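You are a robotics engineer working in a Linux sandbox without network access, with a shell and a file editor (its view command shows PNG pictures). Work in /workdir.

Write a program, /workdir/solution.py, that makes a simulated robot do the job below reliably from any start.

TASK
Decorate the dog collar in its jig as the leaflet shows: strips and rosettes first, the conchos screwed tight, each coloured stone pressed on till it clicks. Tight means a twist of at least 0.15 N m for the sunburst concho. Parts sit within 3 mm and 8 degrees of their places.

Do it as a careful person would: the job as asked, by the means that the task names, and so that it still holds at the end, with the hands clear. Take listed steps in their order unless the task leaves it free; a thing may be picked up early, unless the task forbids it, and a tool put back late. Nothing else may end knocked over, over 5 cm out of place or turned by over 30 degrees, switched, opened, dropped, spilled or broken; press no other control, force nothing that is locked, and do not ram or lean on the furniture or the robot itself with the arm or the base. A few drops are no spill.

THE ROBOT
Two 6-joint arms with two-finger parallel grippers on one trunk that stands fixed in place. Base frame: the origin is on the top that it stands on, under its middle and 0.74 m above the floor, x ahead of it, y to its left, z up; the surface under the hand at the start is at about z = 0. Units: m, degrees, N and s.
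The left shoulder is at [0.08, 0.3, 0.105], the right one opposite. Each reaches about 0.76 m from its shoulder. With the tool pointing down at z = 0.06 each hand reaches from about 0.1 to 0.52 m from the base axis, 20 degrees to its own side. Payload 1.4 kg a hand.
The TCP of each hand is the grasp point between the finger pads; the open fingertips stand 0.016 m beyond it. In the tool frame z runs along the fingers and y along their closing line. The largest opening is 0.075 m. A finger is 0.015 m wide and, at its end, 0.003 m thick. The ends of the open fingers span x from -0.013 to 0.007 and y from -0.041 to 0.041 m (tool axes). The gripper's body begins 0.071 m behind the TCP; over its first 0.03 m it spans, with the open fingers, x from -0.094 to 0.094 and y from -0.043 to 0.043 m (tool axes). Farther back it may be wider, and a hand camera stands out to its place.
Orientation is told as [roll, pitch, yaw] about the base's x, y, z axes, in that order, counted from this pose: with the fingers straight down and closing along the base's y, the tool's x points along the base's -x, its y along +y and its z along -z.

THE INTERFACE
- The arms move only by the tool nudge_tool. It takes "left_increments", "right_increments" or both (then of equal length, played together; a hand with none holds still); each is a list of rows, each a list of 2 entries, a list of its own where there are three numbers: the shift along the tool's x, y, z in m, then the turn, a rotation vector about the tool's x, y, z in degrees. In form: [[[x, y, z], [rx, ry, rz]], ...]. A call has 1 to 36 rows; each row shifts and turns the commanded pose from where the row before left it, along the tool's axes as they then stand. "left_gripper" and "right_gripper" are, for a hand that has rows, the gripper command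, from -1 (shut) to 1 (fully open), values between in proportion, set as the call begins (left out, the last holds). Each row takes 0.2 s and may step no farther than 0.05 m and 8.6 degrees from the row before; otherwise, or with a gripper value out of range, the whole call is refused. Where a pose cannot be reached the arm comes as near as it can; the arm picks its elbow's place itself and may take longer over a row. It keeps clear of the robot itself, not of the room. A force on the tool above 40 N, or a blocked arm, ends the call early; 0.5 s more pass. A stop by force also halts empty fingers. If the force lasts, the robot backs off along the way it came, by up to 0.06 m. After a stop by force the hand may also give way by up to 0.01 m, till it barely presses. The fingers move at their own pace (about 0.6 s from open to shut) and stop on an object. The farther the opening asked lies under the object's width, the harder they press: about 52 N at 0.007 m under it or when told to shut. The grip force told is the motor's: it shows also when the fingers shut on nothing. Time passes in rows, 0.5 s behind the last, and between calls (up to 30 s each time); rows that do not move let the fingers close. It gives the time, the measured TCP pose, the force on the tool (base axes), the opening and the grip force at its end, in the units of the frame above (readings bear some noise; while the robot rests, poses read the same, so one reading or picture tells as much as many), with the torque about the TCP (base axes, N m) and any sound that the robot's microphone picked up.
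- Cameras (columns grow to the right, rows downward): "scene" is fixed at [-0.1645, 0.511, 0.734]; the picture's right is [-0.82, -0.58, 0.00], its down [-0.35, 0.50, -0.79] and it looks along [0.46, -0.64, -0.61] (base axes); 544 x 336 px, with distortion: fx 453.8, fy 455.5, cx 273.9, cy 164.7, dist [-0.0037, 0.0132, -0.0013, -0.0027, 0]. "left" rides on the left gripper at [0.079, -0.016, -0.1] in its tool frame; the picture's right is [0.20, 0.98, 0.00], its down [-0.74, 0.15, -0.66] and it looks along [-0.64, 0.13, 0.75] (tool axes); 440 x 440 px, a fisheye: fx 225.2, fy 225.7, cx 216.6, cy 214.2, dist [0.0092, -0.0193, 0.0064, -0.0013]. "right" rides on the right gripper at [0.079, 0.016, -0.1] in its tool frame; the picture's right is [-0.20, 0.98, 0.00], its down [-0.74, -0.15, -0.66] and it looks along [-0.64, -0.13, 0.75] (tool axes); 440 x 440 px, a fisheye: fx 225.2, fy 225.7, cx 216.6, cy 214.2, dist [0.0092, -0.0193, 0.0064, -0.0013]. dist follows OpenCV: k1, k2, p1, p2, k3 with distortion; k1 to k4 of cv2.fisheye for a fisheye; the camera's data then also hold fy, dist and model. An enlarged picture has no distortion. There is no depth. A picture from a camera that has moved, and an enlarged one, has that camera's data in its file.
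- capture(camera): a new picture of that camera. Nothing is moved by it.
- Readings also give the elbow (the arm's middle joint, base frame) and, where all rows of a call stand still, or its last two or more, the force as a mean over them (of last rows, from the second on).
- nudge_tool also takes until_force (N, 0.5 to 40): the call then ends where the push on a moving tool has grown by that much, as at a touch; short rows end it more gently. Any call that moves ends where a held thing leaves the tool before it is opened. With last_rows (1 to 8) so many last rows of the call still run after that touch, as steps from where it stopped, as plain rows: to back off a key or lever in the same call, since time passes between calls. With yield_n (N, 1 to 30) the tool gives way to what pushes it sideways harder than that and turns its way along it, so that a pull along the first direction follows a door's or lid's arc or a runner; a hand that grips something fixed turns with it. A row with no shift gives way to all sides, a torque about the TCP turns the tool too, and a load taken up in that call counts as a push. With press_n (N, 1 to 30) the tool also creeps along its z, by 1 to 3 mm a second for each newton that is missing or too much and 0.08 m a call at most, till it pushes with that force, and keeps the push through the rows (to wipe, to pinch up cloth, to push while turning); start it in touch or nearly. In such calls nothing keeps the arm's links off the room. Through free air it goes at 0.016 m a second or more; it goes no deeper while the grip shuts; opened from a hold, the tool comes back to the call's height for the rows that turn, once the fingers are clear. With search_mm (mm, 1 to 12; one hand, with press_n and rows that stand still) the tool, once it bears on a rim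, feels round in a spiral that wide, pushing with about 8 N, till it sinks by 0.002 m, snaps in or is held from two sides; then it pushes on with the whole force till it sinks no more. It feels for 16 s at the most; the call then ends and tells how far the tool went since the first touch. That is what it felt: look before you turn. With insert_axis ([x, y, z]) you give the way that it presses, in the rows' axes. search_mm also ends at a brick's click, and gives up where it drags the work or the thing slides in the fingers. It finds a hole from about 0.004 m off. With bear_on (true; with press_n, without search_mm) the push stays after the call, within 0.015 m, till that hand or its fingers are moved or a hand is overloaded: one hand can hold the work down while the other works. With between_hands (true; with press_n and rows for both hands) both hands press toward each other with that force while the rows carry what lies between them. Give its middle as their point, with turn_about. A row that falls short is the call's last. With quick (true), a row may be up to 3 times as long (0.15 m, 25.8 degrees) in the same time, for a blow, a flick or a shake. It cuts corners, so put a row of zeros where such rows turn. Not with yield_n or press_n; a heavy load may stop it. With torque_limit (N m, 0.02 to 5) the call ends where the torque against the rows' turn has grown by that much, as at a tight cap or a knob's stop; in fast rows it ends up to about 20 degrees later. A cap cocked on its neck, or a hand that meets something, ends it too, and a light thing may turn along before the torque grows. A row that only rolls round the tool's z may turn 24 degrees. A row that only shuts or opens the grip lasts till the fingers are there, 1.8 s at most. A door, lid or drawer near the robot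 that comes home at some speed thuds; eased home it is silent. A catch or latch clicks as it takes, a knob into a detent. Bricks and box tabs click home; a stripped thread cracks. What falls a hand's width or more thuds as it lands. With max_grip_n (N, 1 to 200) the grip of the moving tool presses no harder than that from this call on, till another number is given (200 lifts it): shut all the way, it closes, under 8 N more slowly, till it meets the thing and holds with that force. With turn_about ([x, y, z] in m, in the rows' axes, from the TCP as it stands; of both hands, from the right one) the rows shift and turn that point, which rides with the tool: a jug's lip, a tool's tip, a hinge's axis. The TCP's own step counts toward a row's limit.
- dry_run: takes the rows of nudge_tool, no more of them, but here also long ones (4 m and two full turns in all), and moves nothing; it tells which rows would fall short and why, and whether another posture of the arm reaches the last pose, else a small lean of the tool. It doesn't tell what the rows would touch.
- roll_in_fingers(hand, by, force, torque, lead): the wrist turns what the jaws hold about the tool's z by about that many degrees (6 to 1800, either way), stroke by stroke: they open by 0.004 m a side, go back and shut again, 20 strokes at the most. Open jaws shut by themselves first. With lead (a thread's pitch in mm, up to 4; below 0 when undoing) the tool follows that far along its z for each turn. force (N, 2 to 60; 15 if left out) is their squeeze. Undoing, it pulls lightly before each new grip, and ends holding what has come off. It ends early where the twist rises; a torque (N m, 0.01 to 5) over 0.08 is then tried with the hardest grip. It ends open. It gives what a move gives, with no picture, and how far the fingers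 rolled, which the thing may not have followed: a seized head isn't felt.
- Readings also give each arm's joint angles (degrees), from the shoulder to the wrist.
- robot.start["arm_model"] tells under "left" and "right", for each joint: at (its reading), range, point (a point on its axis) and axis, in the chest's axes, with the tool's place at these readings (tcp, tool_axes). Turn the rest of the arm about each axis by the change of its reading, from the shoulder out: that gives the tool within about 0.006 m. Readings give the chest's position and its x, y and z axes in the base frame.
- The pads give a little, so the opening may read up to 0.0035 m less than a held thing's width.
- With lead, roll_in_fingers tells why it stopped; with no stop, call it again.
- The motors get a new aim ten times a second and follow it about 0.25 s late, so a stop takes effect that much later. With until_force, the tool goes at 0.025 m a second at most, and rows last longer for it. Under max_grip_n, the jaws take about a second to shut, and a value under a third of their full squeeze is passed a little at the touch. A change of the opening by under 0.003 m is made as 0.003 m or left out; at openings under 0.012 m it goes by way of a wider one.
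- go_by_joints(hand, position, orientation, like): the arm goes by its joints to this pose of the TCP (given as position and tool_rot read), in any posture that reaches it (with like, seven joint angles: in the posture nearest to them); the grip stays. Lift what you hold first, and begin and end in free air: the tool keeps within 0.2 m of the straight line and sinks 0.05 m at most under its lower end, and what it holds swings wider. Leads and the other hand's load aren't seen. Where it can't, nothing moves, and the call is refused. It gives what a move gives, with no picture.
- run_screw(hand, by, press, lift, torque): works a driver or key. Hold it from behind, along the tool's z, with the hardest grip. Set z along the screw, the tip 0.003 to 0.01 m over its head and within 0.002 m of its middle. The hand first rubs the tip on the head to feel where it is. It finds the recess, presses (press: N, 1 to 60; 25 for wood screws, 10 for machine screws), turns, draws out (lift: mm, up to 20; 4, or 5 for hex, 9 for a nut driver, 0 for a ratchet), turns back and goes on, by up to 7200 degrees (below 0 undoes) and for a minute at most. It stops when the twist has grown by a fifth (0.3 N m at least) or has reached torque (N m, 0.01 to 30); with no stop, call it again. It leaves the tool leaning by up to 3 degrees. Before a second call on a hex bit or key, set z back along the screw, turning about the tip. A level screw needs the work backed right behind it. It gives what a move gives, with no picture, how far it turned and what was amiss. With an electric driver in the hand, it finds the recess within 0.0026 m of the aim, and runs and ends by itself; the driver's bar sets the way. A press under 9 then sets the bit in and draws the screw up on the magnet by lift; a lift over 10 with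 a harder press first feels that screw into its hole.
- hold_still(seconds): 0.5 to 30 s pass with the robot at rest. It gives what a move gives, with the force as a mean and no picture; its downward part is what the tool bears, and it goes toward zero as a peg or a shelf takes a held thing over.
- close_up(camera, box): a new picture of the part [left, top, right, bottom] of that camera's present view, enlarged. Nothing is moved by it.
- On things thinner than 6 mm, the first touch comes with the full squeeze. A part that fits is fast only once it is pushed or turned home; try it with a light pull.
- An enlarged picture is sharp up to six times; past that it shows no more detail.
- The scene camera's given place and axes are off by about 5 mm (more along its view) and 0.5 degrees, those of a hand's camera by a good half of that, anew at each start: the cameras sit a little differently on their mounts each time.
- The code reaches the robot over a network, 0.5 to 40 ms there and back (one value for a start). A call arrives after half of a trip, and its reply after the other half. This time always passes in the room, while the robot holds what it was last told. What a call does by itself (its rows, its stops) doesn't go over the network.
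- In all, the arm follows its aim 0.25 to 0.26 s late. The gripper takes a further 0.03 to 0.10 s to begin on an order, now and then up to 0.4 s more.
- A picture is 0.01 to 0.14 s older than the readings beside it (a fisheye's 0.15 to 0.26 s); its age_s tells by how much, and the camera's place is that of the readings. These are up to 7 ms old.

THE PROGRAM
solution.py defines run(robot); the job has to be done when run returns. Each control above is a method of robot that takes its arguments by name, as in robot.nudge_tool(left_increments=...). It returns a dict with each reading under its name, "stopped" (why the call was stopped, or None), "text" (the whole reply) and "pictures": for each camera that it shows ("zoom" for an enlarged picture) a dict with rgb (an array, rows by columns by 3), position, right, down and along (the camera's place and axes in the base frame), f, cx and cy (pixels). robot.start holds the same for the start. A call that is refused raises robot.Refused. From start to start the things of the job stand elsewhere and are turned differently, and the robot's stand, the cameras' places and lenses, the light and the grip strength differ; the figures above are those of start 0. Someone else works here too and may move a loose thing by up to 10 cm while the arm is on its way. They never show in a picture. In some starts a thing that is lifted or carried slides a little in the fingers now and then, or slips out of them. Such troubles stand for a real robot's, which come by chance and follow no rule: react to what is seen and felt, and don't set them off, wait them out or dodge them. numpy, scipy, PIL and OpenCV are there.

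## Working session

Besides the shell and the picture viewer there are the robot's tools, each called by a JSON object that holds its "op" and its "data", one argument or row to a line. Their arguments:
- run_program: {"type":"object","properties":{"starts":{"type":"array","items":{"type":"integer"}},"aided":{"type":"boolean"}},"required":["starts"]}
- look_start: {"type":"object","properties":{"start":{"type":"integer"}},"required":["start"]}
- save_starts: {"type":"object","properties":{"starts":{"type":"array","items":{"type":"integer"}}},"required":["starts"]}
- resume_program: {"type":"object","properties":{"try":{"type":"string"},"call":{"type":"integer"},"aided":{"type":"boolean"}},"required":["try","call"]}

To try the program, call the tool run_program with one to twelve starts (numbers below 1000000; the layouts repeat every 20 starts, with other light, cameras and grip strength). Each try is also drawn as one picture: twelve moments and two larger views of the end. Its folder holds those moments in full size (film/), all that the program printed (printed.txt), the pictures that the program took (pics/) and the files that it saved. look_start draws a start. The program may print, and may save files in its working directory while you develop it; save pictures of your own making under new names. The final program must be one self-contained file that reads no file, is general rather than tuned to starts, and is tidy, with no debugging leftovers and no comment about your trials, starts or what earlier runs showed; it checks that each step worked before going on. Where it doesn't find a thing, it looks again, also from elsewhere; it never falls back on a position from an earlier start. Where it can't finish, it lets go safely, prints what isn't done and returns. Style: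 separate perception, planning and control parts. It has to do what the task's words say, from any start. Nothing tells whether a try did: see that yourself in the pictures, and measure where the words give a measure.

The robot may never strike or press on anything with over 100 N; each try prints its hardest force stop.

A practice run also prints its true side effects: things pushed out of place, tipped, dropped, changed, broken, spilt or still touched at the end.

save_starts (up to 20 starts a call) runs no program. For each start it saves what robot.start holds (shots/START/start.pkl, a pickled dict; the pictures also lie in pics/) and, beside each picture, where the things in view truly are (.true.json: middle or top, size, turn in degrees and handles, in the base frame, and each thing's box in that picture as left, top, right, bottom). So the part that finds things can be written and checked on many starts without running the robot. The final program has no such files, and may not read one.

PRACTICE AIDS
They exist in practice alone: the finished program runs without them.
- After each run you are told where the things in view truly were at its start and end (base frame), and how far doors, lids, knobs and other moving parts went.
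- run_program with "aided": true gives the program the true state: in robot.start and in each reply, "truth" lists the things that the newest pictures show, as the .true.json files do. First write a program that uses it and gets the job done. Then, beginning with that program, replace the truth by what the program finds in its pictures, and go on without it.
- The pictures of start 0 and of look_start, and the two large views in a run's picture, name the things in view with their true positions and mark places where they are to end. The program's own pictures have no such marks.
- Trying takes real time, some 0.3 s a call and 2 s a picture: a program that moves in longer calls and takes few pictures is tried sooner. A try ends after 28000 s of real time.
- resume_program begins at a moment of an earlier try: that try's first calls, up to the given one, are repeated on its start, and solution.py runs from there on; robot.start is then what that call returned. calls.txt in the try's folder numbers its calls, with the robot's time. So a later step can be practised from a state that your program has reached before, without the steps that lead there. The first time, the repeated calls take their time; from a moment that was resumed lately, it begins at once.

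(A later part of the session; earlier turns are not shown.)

```bash
cd /workdir && cat src/d_parts.py
```

```text
# --------------------------------------------------------------------------------------
# Finding the parts
# --------------------------------------------------------------------------------------

@dataclass(eq=False)
class Part:
    """A part and its pose; misses counts the grasps at it that failed."""

    shape: object
    frame: np.ndarray
    misses: list = field(default_factory=list)

    @property
    def middle(self):
        return apply(self.frame, self.shape.HEIGHT / 2 * UP)

    @property
    def tilt(self):
        return angle_between(self.frame[:3, 2], UP)

    @property
    def solid(self):
        return self.shape.solid.moved(self.frame)

    @property
    def close_up(self):
        """The ball that an enlarged picture of the part has to show."""
        return self.middle, self.shape.SPAN + 12 * MM


def name_colours(features, names):
    """For each pixel's features, the index of the nearest of these colours of the palette."""
    palette = colour_features([PALETTE[name] for name in names])
    return np.linalg.norm((features[..., None, :] - palette) * [0.45, 1, 0.6], axis=-1).argmin(-1)


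class TopView:
    """The wide picture of a look laid flat on the table, with each cell's colour named."""

    SPACING, LEVEL, RANGE = 2 * MM, 12 * MM, 0.34
    GRID = level_grid((-0.15, 0.32), (-0.45, 0.37), SPACING, LEVEL)
    GROUND = colour_features(Bench.paint(GRID))
    # For each kind of part: its colours, half the width and length of the patch that they
    # fill, and the least score of such a patch.
    PATCHES = {"strip": (["black"], 10 * MM, 40 * MM, 0.45),
               "rosette": (["red", "teal"], 15 * MM, 15 * MM, 0.55),
               "concho": (["silver", "white"], 11 * MM, 11 * MM, 0.5),
               "stone": (["red", "blue", "white", "silver", "brass"], 6 * MM, 6 * MM, 0.3)}

    def __init__(self, look, nearest_x):
        self.look, picture = look, look.pictures[0]
        self.shown = self.shows(self.GRID)
        view = colour_features(picture.sample(picture.project(look.local(self.GRID))))
        view -= np.median((view - self.GROUND)[self.shown], axis=0)
        self.colours = np.array(list(PALETTE))[name_colours(view, PALETTE)]
        pale = np.isin(self.colours, ["white", "silver"]) & self.shown
        gaudy = np.isin(self.colours, ["red", "blue", "teal"])
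        self.free = (self.shown & (self.GRID[..., 0] > nearest_x) & (gaudy | ~self.fittings())
                     & ~(pale & self.sheets(pale))
                     & (gaudy | (self.colours == "black") | self.stands_out(view)))

    def shows(self, points):
        look, picture = self.look, self.look.pictures[0]
        shown = (picture.shows(picture.project(look.local(points)))
                 & (np.linalg.norm(points - look.eye, axis=-1) < self.RANGE))
        shown[shown] = ~look.hidden(points[shown], 3 * MM)
        return shown

    def fittings(self):
        """The cells that show the jig's rim, the buckle, a pin or a post."""
        strap = (Bench.TROUGH[0], (-0.24, Bench.BUCKLE[1][0]))
        fixed = within(self.GRID, Bench.JIG, 4 * MM) & ~within(self.GRID, strap, -3 * MM)
        for y in Collar.PINS + Collar.POSTS:
            ray = np.array([0, y, 0.019]) - self.look.eye
            cell = self.look.eye + ray * (self.LEVEL - self.look.eye[2]) / ray[2]
            fixed |= np.linalg.norm(self.GRID - cell, axis=-1) < 7 * MM
        return fixed

    def sheets(self, pale):
        """The pale areas that are too wide for a part: the leaflet, or a glare."""
        share = cv2.blur((pale | ~self.shown).astype(np.float32), (19, 19))
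        return cv2.dilate(((share > 0.8) & pale).astype(np.uint8), np.ones((25, 25))) > 0

    def stands_out(self, view):
        """The cells that differ from the ground about them more than shade and glare do."""
        excess = np.clip(128 + 40 * (view - self.GROUND), 0, 255).astype(np.uint8)
        nearest = distance_transform_edt(~self.shown, return_distances=False, return_indices=True)
        ground = cv2.medianBlur(excess[tuple(nearest)], 25)
        return np.linalg.norm((excess / 40 - ground / 40) * [0.7, 1, 0.7], axis=-1) > 0.3

    def cover(self, part):
        """Leaves out the cells that show a known part."""
        near = ((np.linalg.norm(self.GRID - part.middle, axis=-1) < part.shape.SPAN + 0.04)
                & np.isin(self.colours, self.PATCHES[part.shape.name][0]))
        self.free[near] &= ~part.solid.hides(self.look.eye, 2 * self.GRID[near] - self.look.eye,
                                             2 * MM)

    def blobs(self):
        """The patches that could be parts, the largest kind first: kind, place and yaw."""
        def mean(mask, kernel):
            return cv2.filter2D(mask.astype(np.float32), -1, kernel / np.float32(kernel.sum()),
                                borderType=cv2.BORDER_CONSTANT)

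        def from_line(offsets, half, yaw):
            offsets = np.abs(offsets @ rotation(yaw * UP))
            return np.hypot(offsets[..., 0], np.maximum(offsets[..., 1] - half, 0))

        found = []
        for kind, (colours, width, length, least) in self.PATCHES.items():
            coloured = np.isin(self.colours, colours) & self.free
            span = (-length - 14 * MM, length + 15 * MM)
            cells, scores = level_grid(span, span, self.SPACING, 0), []
            yaws = np.arange(-90, 90, 10) * DEG if length > width else [0.0]
            for yaw in yaws:
                outside = from_line(cells, length - width, yaw) - width
                inside, around = outside < 0.1 * MM, np.abs(outside - 8.5 * MM) < 2 * MM
                clutter = mean(coloured, around) / np.maximum(mean(self.shown, around), 0.1)
                scores.append((mean(coloured, inside) - 1.5 * clutter)
                              * (mean(self.shown, inside) > 0.9))
            score, best = np.max(scores, axis=0), np.argmax(scores, axis=0)
            while score.max() > least:
                at = np.unravel_index(score.argmax(), score.shape)
                place, yaw = self.GRID[at], yaws[best[at]]
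                for _ in range(3):
                    patch = from_line(self.GRID - place, length - width, yaw) < width + 6 * MM
                    place = self.GRID[patch & coloured].mean(0)
                found.append((kind, place, yaw))
                score[from_line(self.GRID - place, 2 * (length - width), yaw) < 2.4 * width] = 0
                score[at] = 0
                self.free &= ~patch
        return found


def colour_at(look, points, names):
    """Which of the named colours the sharpest picture shows at these points; the last if none."""
    picture = look.pictures[-1]
    features = colour_features(picture.sample(picture.project(look.local(points))))
    seen = np.array(list(PALETTE))[name_colours(features, PALETTE)]
    best = max(names[:-1], key=lambda name: (seen == name).sum())
    return best if (seen == best).mean() > 0.15 else names[-1]


def is_brass(look, points):
    picture = look.pictures[-1]
    features = colour_features(picture.sample(picture.project(look.local(points))))
    _, warmth, redness = np.median(features, axis=0)
    return warmth > 0.55 and redness < 0.6


def face_fits(look, part):
    """Whether the part turns a face to the camera that bears it out: a stone's by its colour."""
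    rise = unit(apply(inverse(part.frame), look.eye))[2]
    if part.shape.name != "stone":
        return part.shape.name == "concho" or abs(rise) > 0.25
    if rise < -0.4:
        return is_brass(look, apply(part.frame, circle(1.2 * MM, 0.0, 12)))
    dome = apply(part.frame, circle(3 * MM, 11.5 * MM, 24))
    return rise < 0.2 or (colour_at(look, dome, Stone.COLOURS) == part.shape.colour
                          and not is_brass(look, dome))


def fit_part(look, part, covariance, reaches):
    """The part as the look shows it, sought from its given pose, and the fit."""
    into = inverse(part.frame)
    fit = fit_edges([look], lambda eye: part.shape.edges(apply(into, eye)).moved(part.frame),
                    part.middle, covariance, np.array(reaches) * MM)
    return Part(part.shape, fit.motion @ part.frame), fit


def best_fit(look, parts, covariance, reaches):
    """The best of the fits from these poses, and from the turns that their patterns ask for."""
    starts = [Part(part.shape, part.frame @ pose(axes=rotation(share * part.shape.period * UP)))
              for part in parts
              for share in ((0, -1 / 3, 1 / 3) if 0 < part.shape.period < np.pi else (0,))]
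    return max((fit_part(look, start, covariance, reaches) for start in starts),
               key=lambda found: found[1].score * (1.0 if face_fits(look, found[0]) else 0.5))


def identify(look, kind, place, yaw):
    """The part of that kind near the place, however it lies; None if there is none."""
    disc = place + np.vstack([circle(radius * MM, 0, 3 * radius) for radius in range(1, 8)])
    shape = {"strip": Strip, "concho": Concho,
             "rosette": lambda: Rosette(colour_at(look, disc, ("red", "teal"))),
             "stone": lambda: Stone(colour_at(look, disc, Stone.COLOURS))}[kind]()

    def starts(tilts, shifts):
        turns = [rotation(yaw * UP) @ rotation(tilt * DEG * axis)
                 for tilt, count in tilts for axis in circle(1.0, 0.0, count, np.pi / 2)]
        return [Part(shape, pose(place + shift, turn) @ pose(-shape.HEIGHT / 2 * UP))
                for turn, shift in product(turns, shifts)]

    if kind == "strip":
        shifts = np.outer([0, -5, 5, -11, 11, -17, 17], rotation(yaw * UP)[:, 1]) * MM
        rounds = [starts([(0, 1)], shifts[:3]), starts([(0, 1), (10, 4), (32, 2)], shifts)]
    else:
        tilts = {"stone": [(35, 6), (90, 10), (145, 6), (180, 1)], "rosette": [(20, 4)],
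                 "concho": [(30, 6), (65, 8), (90, 12), (115, 8), (150, 4), (180, 1)]}[kind]
        rounds = [starts([(0, 1)], [np.zeros(3)]),
                  starts([(0, 1)], circle(3 * MM, 0, 4)) + starts(tilts, [np.zeros(3)])]
    doubt, best = spread(4 * MM, [8 * DEG, 8 * DEG, 12 * DEG]), []
    for parts in rounds:
        part, fit = best_fit(look, best + parts, doubt, (5, 3.5, 2.5, 1.5, 1, 0.6, 0.4))
        best = [part]
        if fit.support > 0.78 and face_fits(look, part):
            break
    identify.fit = fit
    return part if fit.score > 0.42 and face_fits(look, part) else None


def farther_by_size(look, part):
    """How much farther from the camera the part seems by its size in the picture."""
    sized, fit = fit_part(look, part, spread(2 * MM, 0.3 * DEG), (1.5, 1, 0.6, 0.4, 0.3))
    return (sized.middle - part.middle) @ unit(part.middle - look.eye) * (fit.support > 0.3)


def along_sight(look, part, farther):
    return Part(part.shape, shifted(part.frame, farther * unit(part.middle - look.eye)))


def find_held(look, held):
    """The part in the fingers anew; the look and the part's pose are in the tool's frame.

    A stone's outline tells little of its tilt and depth. The tilt is kept unless it has
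    slid; the depth comes from its size and from its lying midway between the pads.
    """
    stone, sight = held.shape.name == "stone", unit(held.middle - look.eye)
    doubt, fine = spread(0.8 * MM, [1.5 * DEG, 2 * DEG, 3 * DEG]), (1, 0.6, 0.4, 0.3)
    if stone:
        doubt, fine = spread(1.5 * MM, 0.5 * DEG), (1, 0.8, 0.8)
        doubt[:3, :3] -= 0.999 * (1.5 * MM) ** 2 * np.outer(sight, sight)
    found, fit = best_fit(look, [held], doubt, (3, 2, *fine))
    find_held.info = ["firm", fit.support, twist_of(found.frame @ inverse(held.frame), held.middle)]
    if fit.support < 0.55 or np.linalg.norm(found.middle - held.middle) > 2 * MM:
        slides = product((0, -4 * MM, 4 * MM), (0, 3 * MM), (0, -0.3, 0.3))
        starts = [Part(held.shape, motion(np.array([x, 0, z, 0, turn, 0]), held.middle) @ held.frame)
                  for x, z, turn in slides]
        doubt = spread([1.5 * MM, 0.7 * MM, 2 * MM], [1.5 * DEG, 10 * DEG, 3 * DEG])
        slid, other = best_fit(look, starts, doubt, (4, 2.5, 1.5, *fine))
        find_held.info += ["slid", other.support, twist_of(slid.frame @ inverse(held.frame), held.middle)]
        plain_to_see = (np.linalg.norm(np.cross(slid.middle - held.middle, sight)) > 1 * MM
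                        or angle_between(slid.frame[:3, 2], held.frame[:3, 2]) > 7 * DEG)
        if other.support > fit.support + 0.1 and (plain_to_see or not stone):
            found, fit = slid, other
    if stone:
        cues = [farther_by_size(look, found), -found.middle[1] / unit(found.middle - look.eye)[1]]
        found = along_sight(look, found, 0.7 * np.clip(cues, -4 * MM, 4 * MM).mean())
    return found if fit.support > 0.3 else None


class Scene:
    """What is known to lie where: the loose parts, the collar and its filled seats."""

    TABLE = Hull.box((-1, 1), (-1, 1), 0.0)
    ALIKE = {"stone": ["concho"], "concho": ["stone"]}

    def __init__(self, nearest_x):
        self.nearest_x = nearest_x
        self.bench, self.collar = Bench(), Collar()
        self.collar_pose = np.eye(4)
        self.loose, self.filled = [], []

    def seated(self, seat):
        return Part(seat.shape, self.collar_pose @ seat.frame)

    def is_on(self, part, seat):
        """Whether the part sits over the seat's pin, at whatever depth."""
        offset = inverse(self.seated(seat).frame) @ part.frame
        askew = part.shape.name == "strip" and abs(wrapped(yaw_of(offset), np.pi)) > 4 * DEG
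        return (np.linalg.norm(offset[:2, 3]) < 2.2 * MM and part.tilt < 10 * DEG and not askew
                and part.frame[2, 3] < seat.entry - 0.5 * MM)

    def note(self, part):
        """Takes the part for a loose one, instead of any like it that was thought to lie there."""
        self.loose = [other for other in self.loose if other.shape.name != part.shape.name
                      or np.linalg.norm(other.middle - part.middle) > part.shape.RADIUS] + [part]
        return part

    def placed(self):
        return [self.seated(seat) for seat in self.filled]

    def floors(self):
        return [self.TABLE] + self.bench.floors

    def solids(self, without=None, pins=True):
        spikes = self.bench.spikes + [pin.solid.moved(self.collar_pose)
                                      for pin in self.collar.pins if pins]
        return self.floors() + spikes + [part.solid for part in self.loose + self.placed()
                                         if part is not without]

    def on_collar(self, edges, eye, covers):
        """Edges of the collar at their place on the bench, but for those that seats' parts hide."""
        edges = edges.moved(self.collar_pose)
        for seat in covers:
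            edges = edges[~self.seated(seat).solid.hides(eye, edges.points, 0.2 * MM)]
        return edges

    def landmarks(self, eye):
        """The bench's edges, and the pins as near their usual places as the collar must be."""
        along = self.collar_pose[1, 3]
        pins = self.on_collar(self.collar.pin_edges(eye), eye, self.filled)
        return self.bench.edges(eye) + pins.moved(pose([0, np.clip(along, -MM, MM) - along, 0]))

    def find_collar(self, look, y):
        """Notes how the collar, which is loose in the jig, lies about y.

        Its stitches repeat, so the pins and the parts on them tell first which is which.
        """
        eye, known = look.eye, self.collar_pose
        near = [seat for seat in self.filled if abs(seat.y - y) < 0.11]
        stitches = self.collar.stitches[np.abs(self.collar.stitches.points[:, 1] - y) < 0.05]
        stitches = self.on_collar(stitches, eye, near)
        pins = self.on_collar(self.collar.pin_edges(eye), eye, self.filled)
        outlines = [self.on_collar(seat.shape.outline(apply(inverse(seat.frame), eye))
                                   .moved(seat.frame), eye, near[index + 1:])
                    for index, seat in enumerate(near) if seat.shape.name != "rosette"]
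        marks = Edges.join([pins, stitches[np.abs(stitches.along[:, 1]) > 0.5], *outlines])

        def fit_from(start, edges, shift, reaches):
            fit = fit_edges([look], lambda _: edges.moved(start), np.array([0, y, Collar.TOP]),
                            spread(shift, 0.4 * DEG), np.array(reaches) * MM)
            return fit.support, fit.motion @ start

        _, rough = max((fit_from(start, marks, [1 * MM, 2 * MM, 1 * MM], (3, 2, 1.2, 0.8, 0.6))
                        for start in (np.eye(4), inverse(known))), key=lambda tried: tried[0])
        support, fine = fit_from(rough, stitches + pins, 0.7 * MM, (1, 0.6, 0.4, 0.3, 0.2))
        self.find_info = twist_of(fine @ inverse(rough), np.array([0, y, Collar.TOP]))
        if support > 0.3:
            self.collar_pose = fine @ known
        return support

    def find_on(self, look, seat):
        """The part that the look shows on the seat's pin, or None."""
        part, doubt = self.seated(seat), spread([seat.shape.PLAY, seat.shape.PLAY, 2 * MM], 2 * DEG)
        starts = [Part(part.shape, shifted(part.frame, rise * UP)) for rise in (0, 3 * MM)]
        part, fit = best_fit(look, starts, doubt, (3, 2, 1, 0.5, 0.3, 0.2))
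        self.find_on_fit = fit
        return part if fit.support > 0.42 and self.is_on(part, seat) else None

    def rest(self, look, part):
        """The part, moved along the line of sight onto the thing that it lies on."""
        shape = part.shape
        rise = np.hypot(shape.RADIUS * part.frame[2, 0], shape.SPAN * part.frame[2, 1])
        flat = part.tilt < np.pi / 2 and rise < 1.5 * MM
        if flat:
            upright = rotation_vector(turn_onto(part.frame[:3, 2], UP))
            part = Part(shape, motion(np.r_[0, 0, 0, upright], part.middle) @ part.frame)
        corners = part.solid.corners
        core = np.vstack([part.middle + 0.7 * (corners - part.middle), part.middle])
        lowest = corners[corners[:, 2].argmin()]
        length = np.linspace(-1, 1, 21) * (shape.SPAN - shape.RADIUS)
        feet = apply(part.frame, np.outer(length, [0, 1, 0])) if flat else lowest[None]
        ray = (part.middle - look.eye) / (part.middle - look.eye)[2]

        def misfit(solid):
            shift = ray * (solid.top - lowest[2])
            afloat = max(0.0, solid.distance(feet + shift).min())
            sunk = max(0.0, *(-floor.distance(core + shift).min() for floor in self.floors()))
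            return 2 * afloat + 2 * sunk + 0.3 * abs(shift[2])

        under = min(self.solids(), key=misfit)
        if misfit(under) > 4 * MM:
            return part
        part = Part(shape, shifted(part.frame, ray * (under.top - lowest[2])))
        tilt = 0.2 * DEG if flat else 2 * DEG
        doubt = spread([1.5 * MM, 1.5 * MM, 0.05 * MM], [tilt, tilt, 3 * DEG])
        part = fit_part(look, part, doubt, (1.5, 0.8, 0.5, 0.3, 0.2))[0]
        if flat and Bench.height(part.middle, 0.03) == 0:
            # Away from the bench's edges the camera's height is less sure.
            farther = farther_by_size(look, part)
            part = along_sight(look, part, farther - np.clip(farther, -2.2 * MM, 1.5 * MM))
        return part

    def discover(self, look, kind, place, yaw):
        """Notes the part that the look's last picture shows at the place, if there is one."""
        tries = [(look, name) for name in (kind, *self.ALIKE.get(kind, ()))]
        if kind == "stone" and within(place, Bench.JIG, 0.025) and not within(place, Bench.JIG, -5 * MM):
            jig = Hull.box(*Bench.JIG), inverse(look.camera)
            tries.insert(1, (Look(look.pictures, look.camera, look.blockers + [jig]), kind))
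        for view, name in tries:
            part = identify(view, name, place, yaw)
            if part:
                return self.note(self.rest(view, part))
        return None

    def refresh(self, look, part):
        """Finds a loose part anew in a look that enlarges it; forgets it if it is gone."""
        self.loose.remove(part)
        found, fit = fit_part(look, part, spread(3 * MM, 5 * DEG), (4, 2.5, 1.5, 1, 0.6, 0.4, 0.3))
        if fit.support > 0.7 and face_fits(look, found):
            found = self.rest(look, found)
        else:
            found = self.discover(look, part.shape.name, part.middle, yaw_of(part.frame))
            if found is None or found.shape.name != part.shape.name:
                return False
            self.loose.remove(found)
        part.shape, part.frame = found.shape, found.frame
        self.loose.append(part)
        return True

    def update(self, look, enlarge, sure=None):
        """Takes in a wide picture; enlarge(point, radius) adds a closer one to the look."""
        view = TopView(look, self.nearest_x)
        for part in self.placed():
            view.cover(part)
        blobs = view.blobs()
        beyond = np.array([2 * place - look.eye for _, place, _ in blobs]).reshape(-1, 3)
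        for part in [part for part in self.loose if part is not sure]:
            missing = not part.solid.hides(look.eye, beyond, 1 * MM).any()
            if part in self.loose and missing and view.shows(part.solid.corners).all():
                self.refresh(enlarge(*part.close_up), part)
        for (kind, place, yaw), far in zip(blobs, beyond):
            if not any(part.solid.hides(look.eye, far[None], 3 * MM)[0] for part in self.loose):
                self.discover(enlarge(place, 0.065 if kind == "strip" else 0.03), kind, place, yaw)
```

```bash
cd /workdir && cat src/b_shapes.py
```

```text
# ======================================================================================
# The shapes of the things
# ======================================================================================

# Weights of red, green and blue whose sum falls where one leaves a thing of that colour.
BRIGHT = np.array([0.3, 0.4, 0.3])
DARK = np.array([-0.6, -0.3, -0.1])
WOOD = np.array([0.6, 0.4, 0.0])
BRASS = np.array([0.3, 0.1, -1.1])
GOLD = np.array([0.7, 0.45, -1.0])
TINTS = {"red": np.array([0.5, -1.0, 0.5]), "blue": np.array([-0.6, 0.0, 0.6]),
         "teal": np.array([-0.8, 0.4, 0.4]), "white": np.array([0.0, 0.0, 1.0]),
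         "silver": np.array([0.0, 0.0, 1.0]), "black": DARK}

# The colours of the things in a usual light.
PALETTE = {"table": (86, 62, 43), "board": (139, 99, 57), "leather": (97, 46, 25),
           "white": (188, 179, 160), "silver": (135, 128, 119), "black": (29, 26, 24),
           "red": (146, 41, 33), "blue": (51, 82, 136), "teal": (39, 133, 141),
           "brass": (104, 65, 20)}


class Edges:
    """Points on edges, each with the edge's direction, its outer side and its colour."""

    def __init__(self, points, along, outward, colour):
        self.points = np.asarray(points, float).reshape(-1, 3)
        self.along, self.outward, self.colour = (
            np.broadcast_to(np.asarray(value, float), self.points.shape)
            for value in (along, outward, colour))

    def __len__(self):
        return len(self.points)

    def __add__(self, other):
        return Edges(*(np.vstack(pair) for pair in zip(self.columns(), other.columns())))

    def __getitem__(self, chosen):
        return Edges(*(column[chosen] for column in self.columns()))

    def columns(self):
        return self.points, self.along, self.outward, self.colour

    def moved(self, frame):
        turn = frame[:3, :3].T
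        return Edges(apply(frame, self.points), self.along @ turn, self.outward @ turn,
                     self.colour)

    def facing(self, eye, normals):
        return ((eye - self.points) * normals).sum(1) > 0

    @staticmethod
    def join(parts):
        return Edges(*(np.vstack(column) for column in zip(*(p.columns() for p in parts))))

    @staticmethod
    def line(start, end, outward, colour, count, spare=0.08):
        start, end = np.asarray(start, float), np.asarray(end, float)
        shares = np.linspace(spare, 1 - spare, count)[:, None]
        return Edges(start + shares * (end - start), unit(end - start), outward, colour)

    @staticmethod
    def polygon(corners, colour, spacing, inward=False):
        """The sides of a level polygon whose corners run anticlockwise."""
        sides = []
        for start, end in zip(corners, np.roll(corners, -1, axis=0)):
            length = np.linalg.norm(end - start)
            outward = np.cross(unit(end - start), -UP if inward else UP)
            sides.append(Edges.line(start, end, outward, colour, int(length / spacing) + 1,
                                    min(0.25, 0.6 * spacing / length)))
        return Edges.join(sides)

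    @staticmethod
    def ring(radius, height, colour, count, inward=False):
        radial = circle(1.0, 0.0, count)
        return Edges(circle(radius, height, count), np.cross(UP, radial),
                     -radial if inward else radial, colour)

    @staticmethod
    def seams(x, ys, z, width, length, colour):
        """Two rows of stitches along y; the width and length are half those of a stitch."""
        outward = circle(1.0, 0.0, 4)
        stitch = Edges(outward * [width, length, 0], np.cross(UP, outward), outward, colour)
        return Edges.join([stitch.moved(pose([side * x, y, z])) for side in (-1, 1) for y in ys])

    @staticmethod
    def flanks(radius, bottom, top, eye, colour, count):
        """The two lines along which an upright cylinder turns away from the eye."""
        heading = np.arctan2(eye[1], eye[0])
        aside = np.arccos(min(1.0, radius / np.hypot(eye[0], eye[1])))
        radials = [np.array([np.cos(a), np.sin(a), 0]) for a in (heading - aside, heading + aside)]
        return Edges.join([Edges.line(radius * radial + bottom * UP, radius * radial + top * UP,
                                      radial, colour, count, 0.15) for radial in radials])


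def rectangle(xs, ys, z):
    return np.array([[xs[0], ys[0], z], [xs[1], ys[0], z], [xs[1], ys[1], z], [xs[0], ys[1], z]])


def within(points, box, grown=0.0):
    xs, ys = box[:2]
    return ((points[..., 0] > xs[0] - grown) & (points[..., 0] < xs[1] + grown)
            & (points[..., 1] > ys[0] - grown) & (points[..., 1] < ys[1] + grown))


class Gripper:
    """The hand in the tool's frame. A finger's corners are told from its pad outward."""

    TIP = 16 * MM
    FULL_OPENING = 75 * MM
    PAD_NEAR, PAD_FAR, PAD_SLANT, NAIL, OUTER, KINK, SHANK = np.array([
        [5.5, 0, 16], [-5.0, 0, 16.2], [-20.1, 0, -0.4], [5.5, 1.47, 16.24],
        [5.83, 3.2, 15], [6.0, 7.4, -9.7], [6.14, 13.0, -24.2]]) * MM
    END = np.array([[6, 0, 16.2], [6, 3, 16.2], [-5, 0, 16.2], [-5, 3, 16.2], [6, 0, -10],
                    [6, 7.4, -10], [-29, 0, -10], [-29, 6, -10]]) * MM
    ROOT = np.array([[6, 0, -10], [6, 7.4, -10], [-29, 0, -10], [-29, 6, -10], [8, 0, -72],
                     [8, 28, -72], [8, 27, -55], [-80, 0, -72], [-80, 20, -72]]) * MM
    BODY = Hull([[x, y, z] for x in (-0.094, 0.02) for y in (-0.06, 0.06) for z in (-0.062, -0.25)])
    PALM = np.array(list(product((-94, 20), (-43, 43), (-71, -101)))) * MM
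    CAMERA = np.array(list(product((60, 94), (-38, 38), (-75, -125)))) * MM
    WRIST = np.array([-44, 0, -165]) * MM

    @classmethod
    @lru_cache(maxsize=64)
    def skin(cls, opening):
        """Points on the hand's surface, closest together at the fingertips."""
        def lines(corners, count):
            return np.vstack([np.linspace(*ends, count) for ends in combinations(corners, 2)])

        finger = np.vstack([lines(cls.END[:4], 6), np.linspace(cls.END[:4], cls.END[4:], 10).reshape(-1, 3),
                            lines(cls.ROOT, 4)]) + [0, opening / 2, 0]
        return np.vstack([finger, finger * [1, -1, 1], lines(cls.CAMERA, 4),
                          level_grid((-0.094, 0.025), (-0.043, 0.045), 10.5 * MM, -0.071).reshape(-1, 3)])

    @classmethod
    @lru_cache(maxsize=64)
    def fingers(cls, opening):
        return [Hull((corners + [0, opening / 2, 0]) * [1, side, 1])
                for corners in (cls.END, cls.ROOT) for side in (-1, 1)]

    @classmethod
    def edges(cls, opening, eye):
        parts = []
        for side in (-1, 1):
            lines = [(cls.OUTER, cls.KINK, [0, 1, 0], 12), (cls.KINK, cls.SHANK, [0, 1, 0], 8),
                     (cls.NAIL - [0, 0.3 * MM, 0], cls.NAIL + [0, 0.3 * MM, 0], UP, 5)]
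            if side * eye[1] < opening / 2 - 3 * MM:
                lines += [(cls.PAD_NEAR, cls.PAD_FAR, [0, -1, 0], 8),
                          (cls.PAD_FAR, cls.PAD_SLANT, [0, -1, 0], 12)]
            mirror, out = np.array([1, side, 1]), np.array([0, opening / 2, 0])
            parts += [Edges.line((start + out) * mirror, (end + out) * mirror, outward * mirror,
                                 DARK, count, 0.12) for start, end, outward, count in lines]
        return Edges.join(parts)


def prism_outline(top, bottom, eye):
    """The outline of a prism from the edges of its top and bottom faces."""
    wall_shows = top.facing(eye, top.outward)
    if eye[2] < bottom.points[0, 2]:
        wall_shows = ~wall_shows
    return top[~wall_shows] + bottom[wall_shows]


class Bench:
    """The jig and the board beside it: their spans in x and y, and their tops."""

    JIG = ((-0.0341, 0.0341), (-0.2833, 0.2577), 0.0166)
    TROUGH = ((-0.020, 0.020), (-0.2713, 0.2457), 0.0166)
    BOARD = ((0.0601, 0.1699), (-0.255, 0.2344), 0.008)
    BUCKLE = ((-0.020, 0.020), (0.185, 0.2457), 0.021)
    PEGS = {(0.085, -0.215): "red", (0.085, 0.075): "teal", (0.085, 0.195): "teal"}
    RESTS = [((0.131, 0.159), (y - 0.004, y + 0.004), 0.016) for y in (-0.215, -0.155, 0.135, 0.195)]

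    def __init__(self):
        self.jig = Edges.polygon(rectangle(*self.JIG), BRIGHT, 4 * MM)
        self.foot = Edges.polygon(rectangle(*self.JIG[:2], 0.0), BRIGHT, 4 * MM)
        self.trough = Edges.polygon(rectangle(*self.TROUGH), BRIGHT, 4 * MM, inward=True)
        self.board = Edges.polygon(rectangle(*self.BOARD), WOOD, 4 * MM)
        (xs, ys, top), (inner_xs, inner_ys, _) = self.JIG, self.TROUGH
        boxes = [self.BOARD, *self.RESTS, (inner_xs, inner_ys, Collar.TOP)]
        boxes += [(span, ys, top) for span in zip(xs, inner_xs)]
        boxes += [(xs, span, top) for span in zip(ys, inner_ys)]
        peg = Hull(np.vstack([circle(7 * MM, z, 12) for z in (-0.02, 16 * MM)]))
        peg_pin = Hull(np.vstack([circle(2 * MM, z, 8) for z in (0, 21.5 * MM)]))
        pegs = [pose([x, y, 0]) for x, y in self.PEGS]
        self.floors = [Hull.box(*box) for box in boxes] + [peg.moved(at) for at in pegs]
        self.spikes = [peg_pin.moved(at) for at in pegs] + [Hull.box(*self.BUCKLE)]

    def edges(self, eye):
        towards = eye - self.jig.points
        wall = (towards * self.jig.outward).sum(1) / towards[:, 2]
        return (self.jig[(wall < 0) | (wall > 0.35)] + self.foot[wall > 0.35] + self.board
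                + self.trough[~self.trough.facing(eye, self.trough.outward)])

    @classmethod
    def height(cls, points, grown=0.0):
        return np.select([within(points, cls.JIG, grown), within(points, cls.BOARD, grown)],
                         [cls.JIG[2], cls.BOARD[2]], 0.0)

    @classmethod
    def paint(cls, points):
        """The rough colours of the bench seen from above, with the rosettes on their pegs."""
        places = [np.linalg.norm(points[..., :2] - peg, axis=-1) < 0.017 for peg in cls.PEGS]
        places += [within(points, box) for box in (cls.TROUGH, cls.JIG, cls.BOARD)]
        colours = [PALETTE[name] for name in (*cls.PEGS.values(), "leather", "white", "board")]
        return np.select([place[..., None] for place in places], np.array(colours),
                         np.array(PALETTE["table"])).astype(np.float32)


class Pin:
    """A pin or post on the collar; above its neck it is chamfered."""

    def __init__(self, y, radius, neck, top, colour):
        self.y, self.radius, self.neck, self.top, self.colour = y, radius, neck, top, colour
        self.solid = Hull(np.vstack([circle(radius, z, 8) for z in (0, top)]) + [0, y, 0])

    def edges(self, eye):
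        eye = eye - [0, self.y, 0]
        foot, neck = (Edges.ring(self.radius, z, self.colour, 16) for z in (Collar.TOP, self.neck))
        nearness = foot.outward @ unit(eye * [1, 1, 0])
        edges = (Edges.flanks(self.radius, Collar.TOP, self.neck, eye, self.colour, 6)
                 + foot[nearness > 0.3] + neck[(nearness < -0.1) & (nearness > -0.8)])
        return edges.moved(pose([0, self.y, 0]))


class Collar:
    """The strap in the jig, with its pins, posts and two rows of stitches."""

    TOP = 14.3 * MM
    PIN = (1.96 * MM, 20.0 * MM, 22.2 * MM, np.array([-0.25, 1.0, -1.0]))
    POST = (2.54 * MM, 20.95 * MM, 22.8 * MM, TINTS["silver"])
    PINS = (-0.160, -0.128, -0.096, 0.096, 0.128, 0.160)
    POSTS = (-0.054, 0.0, 0.054)

    def __init__(self):
        self.pins = ([Pin(y, *self.PIN) for y in self.PINS]
                     + [Pin(y, *self.POST) for y in self.POSTS])
        self.stitches = Edges.seams(16.47 * MM, (1.55 + 4.01 * np.arange(-52, 45)) * MM, 14.35 * MM,
                                    0.39 * MM, 1.49 * MM, np.array([-0.3, 0.6, 0.6]))

    def pin_edges(self, eye):
        return Edges.join([pin.edges(eye) for pin in self.pins])


class Dome:
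    """The cap of an upright spheroid, from the height of its foot to that of its top."""

    def __init__(self, radius, centre, foot, top, tint):
        self.centre, self.semi_axes = centre * UP, np.array([radius, radius, top - centre])
        self.foot = Edges.ring(radius * np.sqrt(1 - ((foot - centre) / (top - centre)) ** 2), foot, tint, 48)
        rings = [circle(np.cos(angle), np.sin(angle), 16) for angle in np.linspace(0, 1.4, 5)]
        self.solid = Hull(np.vstack(rings) * self.semi_axes + self.centre)

    def showing(self, edges, eye, least=0.0):
        """Those of the edges on the dome whose slope faces the eye."""
        normals = unit((edges.points - self.centre) / self.semi_axes ** 2)
        return edges[(normals * unit(eye - edges.points)).sum(1) > least]

    def outline(self, eye):
        scaled, tint = (eye - self.centre) / self.semi_axes, self.foot.colour[0]
        near = 1 / np.linalg.norm(scaled)
        rim = Edges.ring(np.sqrt(1 - near ** 2), near, tint, 48).moved(pose(axes=turn_onto(UP, scaled)))
        rim = Edges(self.centre + rim.points * self.semi_axes, rim.along * self.semi_axes,
                    unit(rim.outward / self.semi_axes), tint)
        return rim[rim.points[:, 2] > self.foot.points[0, 2]]


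class Stone:
    """A brass cup with a coloured dome.

    Every part's frame has z up from its underside. RADIUS is half the width that the
    fingers grip, WAIST the height of the middle of that wall and SPAN half the length.
    PLAY is its room on the pin, YAW its turn there, and period the turn after which it
    looks the same.
    """

    name = "stone"
    COLOURS = ("red", "blue", "white")
    RADIUS, BEZEL, SHOULDER, HEIGHT = 8 * MM, 7.15 * MM, 7.78 * MM, 12.15 * MM
    DOME, DOME_CENTRE, HOLE = 6.89 * MM, 7.72 * MM, 2.4 * MM
    WAIST, SPAN, PLAY, YAW, period = 3.6 * MM, RADIUS, 0.4 * MM, 0.0, 0.0

    def __init__(self, colour):
        self.colour = colour
        self.dome = Dome(self.DOME, self.DOME_CENTRE, self.SHOULDER, self.HEIGHT, TINTS[colour])
        self.cup = Hull(np.vstack([circle(self.RADIUS, z, 24) for z in (0, self.BEZEL)]))
        self.solid = Hull(np.vstack([self.cup.corners, self.dome.solid.corners]))

    def edges(self, eye):
        tint, chamfer = (BRASS, 0.0) if eye[2] > 0 else (GOLD, 0.5 * MM)
        bezel, base = (Edges.ring(self.RADIUS, z, tint, 40) for z in (self.BEZEL, chamfer))
        wall = bezel.facing(eye, bezel.outward)
        cup = Edges.flanks(self.RADIUS, 0.0, self.BEZEL, eye, tint, 5)
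        if eye[2] > 0:
            cup += base[wall] + bezel[~wall] + Edges(bezel.points, bezel.along, -UP, WOOD)[wall]
        else:
            cup += base + bezel[wall] + Edges.ring(self.HOLE, 0.0, BRIGHT, 16, inward=True)
        dome = self.dome.outline(eye) + self.dome.showing(self.dome.foot, eye)
        return (dome[~self.cup.hides(eye, dome.points, -0.1 * MM)]
                + cup[~self.dome.solid.hides(eye, cup.points, 0.3 * MM * (eye[2] > 0))])

    outline = edges


class Concho:
    """A silver disc with a fluted wall and twelve dark rays on its shallow dome."""

    name = "concho"
    RADIUS, FLUTES, SHOULDER, HEIGHT, HOLE = 13.5 * MM, 13.15 * MM, 7.6 * MM, 11 * MM, 2.5 * MM
    RAY = (2.69 * MM, 8.23 * MM, 11.81 * MM, 0.83 * MM)
    RAY_HEIGHTS = (11.13 * MM, 10.12 * MM, 8.47 * MM)
    WAIST, SPAN, PLAY, YAW, period = 3.8 * MM, RADIUS, 0.2 * MM, 0.0, np.pi / 6

    def __init__(self, colour="silver"):
        self.colour = colour
        self.body = Hull(np.vstack([circle(self.RADIUS, z, 24) for z in (0, self.SHOULDER)]))
        self.solid = Hull(np.vstack([self.body.corners, circle(4 * MM, self.HEIGHT, 8)]))
        self.dome = Dome(12.6 * MM, 7.3 * MM, 8.3 * MM, 11.2 * MM, TINTS[colour])
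        (inner, middle, outer, width), heights = self.RAY, self.RAY_HEIGHTS
        ray = Edges.join([Edges.line([end, 0.15 * side * width, z], [middle, side * width, heights[1]],
                                     [0, side, 0], DARK, 2, 0.3)
                          for end, z in ((inner, heights[0]), (outer, heights[2]))
                          for side in (-1, 1)])
        self.rays = Edges.join([ray.moved(pose(axes=rotation(k * self.period * UP)))
                                for k in range(12)])

    def outline(self, eye):
        return Edges.ring(self.RADIUS, self.SHOULDER * (eye[2] > 0), TINTS["silver"], 72)

    def edges(self, eye):
        tint, rise = TINTS["silver"], unit(eye - self.WAIST * UP)[2]
        hole = Edges.ring(self.HOLE, 0.0, tint, 16, inward=True)
        if abs(rise) > 0.55:
            return self.outline(eye) + (self.rays if rise > 0 else hole)
        rims = []
        for height, face in ((0.0, -UP), (self.SHOULDER, UP)):
            ring = Edges.ring(self.FLUTES, height, tint, 72)
            bounds = ring.facing(eye, ring.outward) != ring.facing(eye, face)
            rims.append(Edges(ring.points, ring.along, unit(ring.outward + face), tint)[bounds])
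        dome = self.dome.outline(eye)
        before_dome = self.dome.solid.hides(eye, 2 * rims[1].points - eye)
        dome = dome[~self.body.hides(eye, 2 * dome.points - eye)]
        return Edges.join([rims[0], rims[1][~before_dome], dome, self.dome.showing(self.rays, eye, 0.2),
                           Edges.flanks(self.FLUTES, 0.0, self.SHOULDER, eye, tint, 7),
                           hole[hole.facing(eye, -UP) & (rise < -0.25)]])


class Rosette:
    """A leather disc with sixteen scallops."""

    name = "rosette"
    RADIUS, SCALLOP, HEIGHT, HOLE = 18.27 * MM, 1.55 * MM, 3 * MM, 2.95 * MM
    WAIST, SPAN, PLAY, YAW, period = 1.5 * MM, RADIUS, 0.5 * MM, np.pi / 16, np.pi / 8

    def __init__(self, colour):
        self.colour = colour
        self.solid = Hull(np.vstack([circle(self.RADIUS, z, 16) for z in (0, self.HEIGHT)]))
        angles = (np.arange(16)[:, None] + np.linspace(-0.34, 0.34, 5)).ravel() * self.period
        points, ahead = self.border(angles), self.border(angles + 1e-4)
        along = unit(ahead - points)
        self.bottom = Edges(points, along, np.cross(along, UP), TINTS[colour])
        self.top = self.bottom.moved(pose(self.HEIGHT * UP))

    def border(self, angles):
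        radii = self.RADIUS - self.SCALLOP * (1 - np.abs(np.cos(8 * angles)))
        return np.c_[radii * np.cos(angles), radii * np.sin(angles), 0 * angles]

    def edges(self, eye):
        hole = Edges.ring(self.HOLE, self.HEIGHT * (eye[2] > 0), TINTS[self.colour], 16, True)
        edges = prism_outline(self.top, self.bottom, eye)
        clear = np.abs((unit(eye * [1, 1, 0]) * unit(edges.points * [1, 1, 0])).sum(1)) > 0.35
        return edges[clear | (np.abs(edges.points[:, 2] - self.HEIGHT * (eye[2] > 0)) < 1e-6)] + hole


class Strip:
    """A black leather strip along y with pointed ends and three holes."""

    name = "strip"
    RADIUS, SIDE, POINT, HEIGHT = 12.86 * MM, 40.8 * MM, 49.15 * MM, 3 * MM
    HOLE, PITCH = 2.96 * MM, 32 * MM
    WAIST, SPAN, PLAY, YAW, period = 1.5 * MM, POINT, 1 * MM, 0.0, np.pi

    def __init__(self, colour="black"):
        self.colour = colour
        half = np.array([[self.RADIUS, -self.SIDE, 0], [self.RADIUS, self.SIDE, 0],
                         [0, self.POINT, 0]])
        self.bottom = Edges.polygon(np.vstack([half, -half]), DARK, 2 * MM)
        self.top = self.bottom.moved(pose(self.HEIGHT * UP))
        self.solid = Hull(np.vstack([half, -half, half + self.HEIGHT * UP, self.HEIGHT * UP - half]))
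        self.holes = [Edges.join([Edges.ring(self.HOLE, z, DARK, 10, True).moved(pose([0, y, 0]))
                                  for y in (-self.PITCH, 0, self.PITCH)]) for z in (self.HEIGHT, 0)]
        self.stitches = Edges.seams(10.8 * MM, 4.01 * MM * np.arange(-9.5, 10), self.HEIGHT,
                                    0.39 * MM, 1.49 * MM, 2 * BRIGHT)

    def outline(self, eye):
        return prism_outline(self.top, self.bottom, eye)

    def edges(self, eye):
        holes = prism_outline(*self.holes, eye)
        across = np.abs((unit((eye - holes.points) * [1, 1, 0]) * holes.outward).sum(1))
        return self.outline(eye) + holes[across > 0.6] + self.stitches


@dataclass(eq=False)
class Seat:
    """The place of one part on the collar: over the pin at y, with its underside at height."""

    shape: object
    y: float
    height: float
    base: object = None

    @property
    def frame(self):
        """The seated part's pose on the collar."""
        return pose([0, self.y, self.height], rotation(self.shape.YAW * UP))

    @property
    def entry(self):
        """The height of the top of the pin or post."""
        return (Collar.POST if self.y in Collar.POSTS else Collar.PIN)[2]

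    @property
    def threaded(self):
        """The height at which the part comes to rest on its pin before it is fastened."""
        return self.height + {"concho": 2.8 * MM, "stone": 1.3 * MM}.get(self.shape.name, 0.0)

    def __str__(self):
        return f"the {self.shape.colour} {self.shape.name} {self.y / MM:+.0f} mm from the middle"


def leaflet_steps():
    """The seats in the leaflet's order: strips, rosettes, conchos, then the stones."""
    upper = Collar.TOP + 2.8 * MM
    strips = {side: Seat(Strip(), side * 0.128, Collar.TOP) for side in (1, -1)}
    rosettes = [Seat(Rosette(colour), y, Collar.TOP)
                for y, colour in zip(Collar.POSTS[::-1], ("teal", "red", "teal"))]
    conchos = [Seat(Concho(), rosette.y, upper, rosette) for rosette in rosettes]
    stones = [Seat(Stone(colour), y, upper, strips[np.sign(y)]) for y, colour
              in zip(Collar.PINS[::-1], ("blue", "red", "white", "white", "red", "blue"))]
    return [*strips.values(), *rosettes, *conchos, *stones]
```

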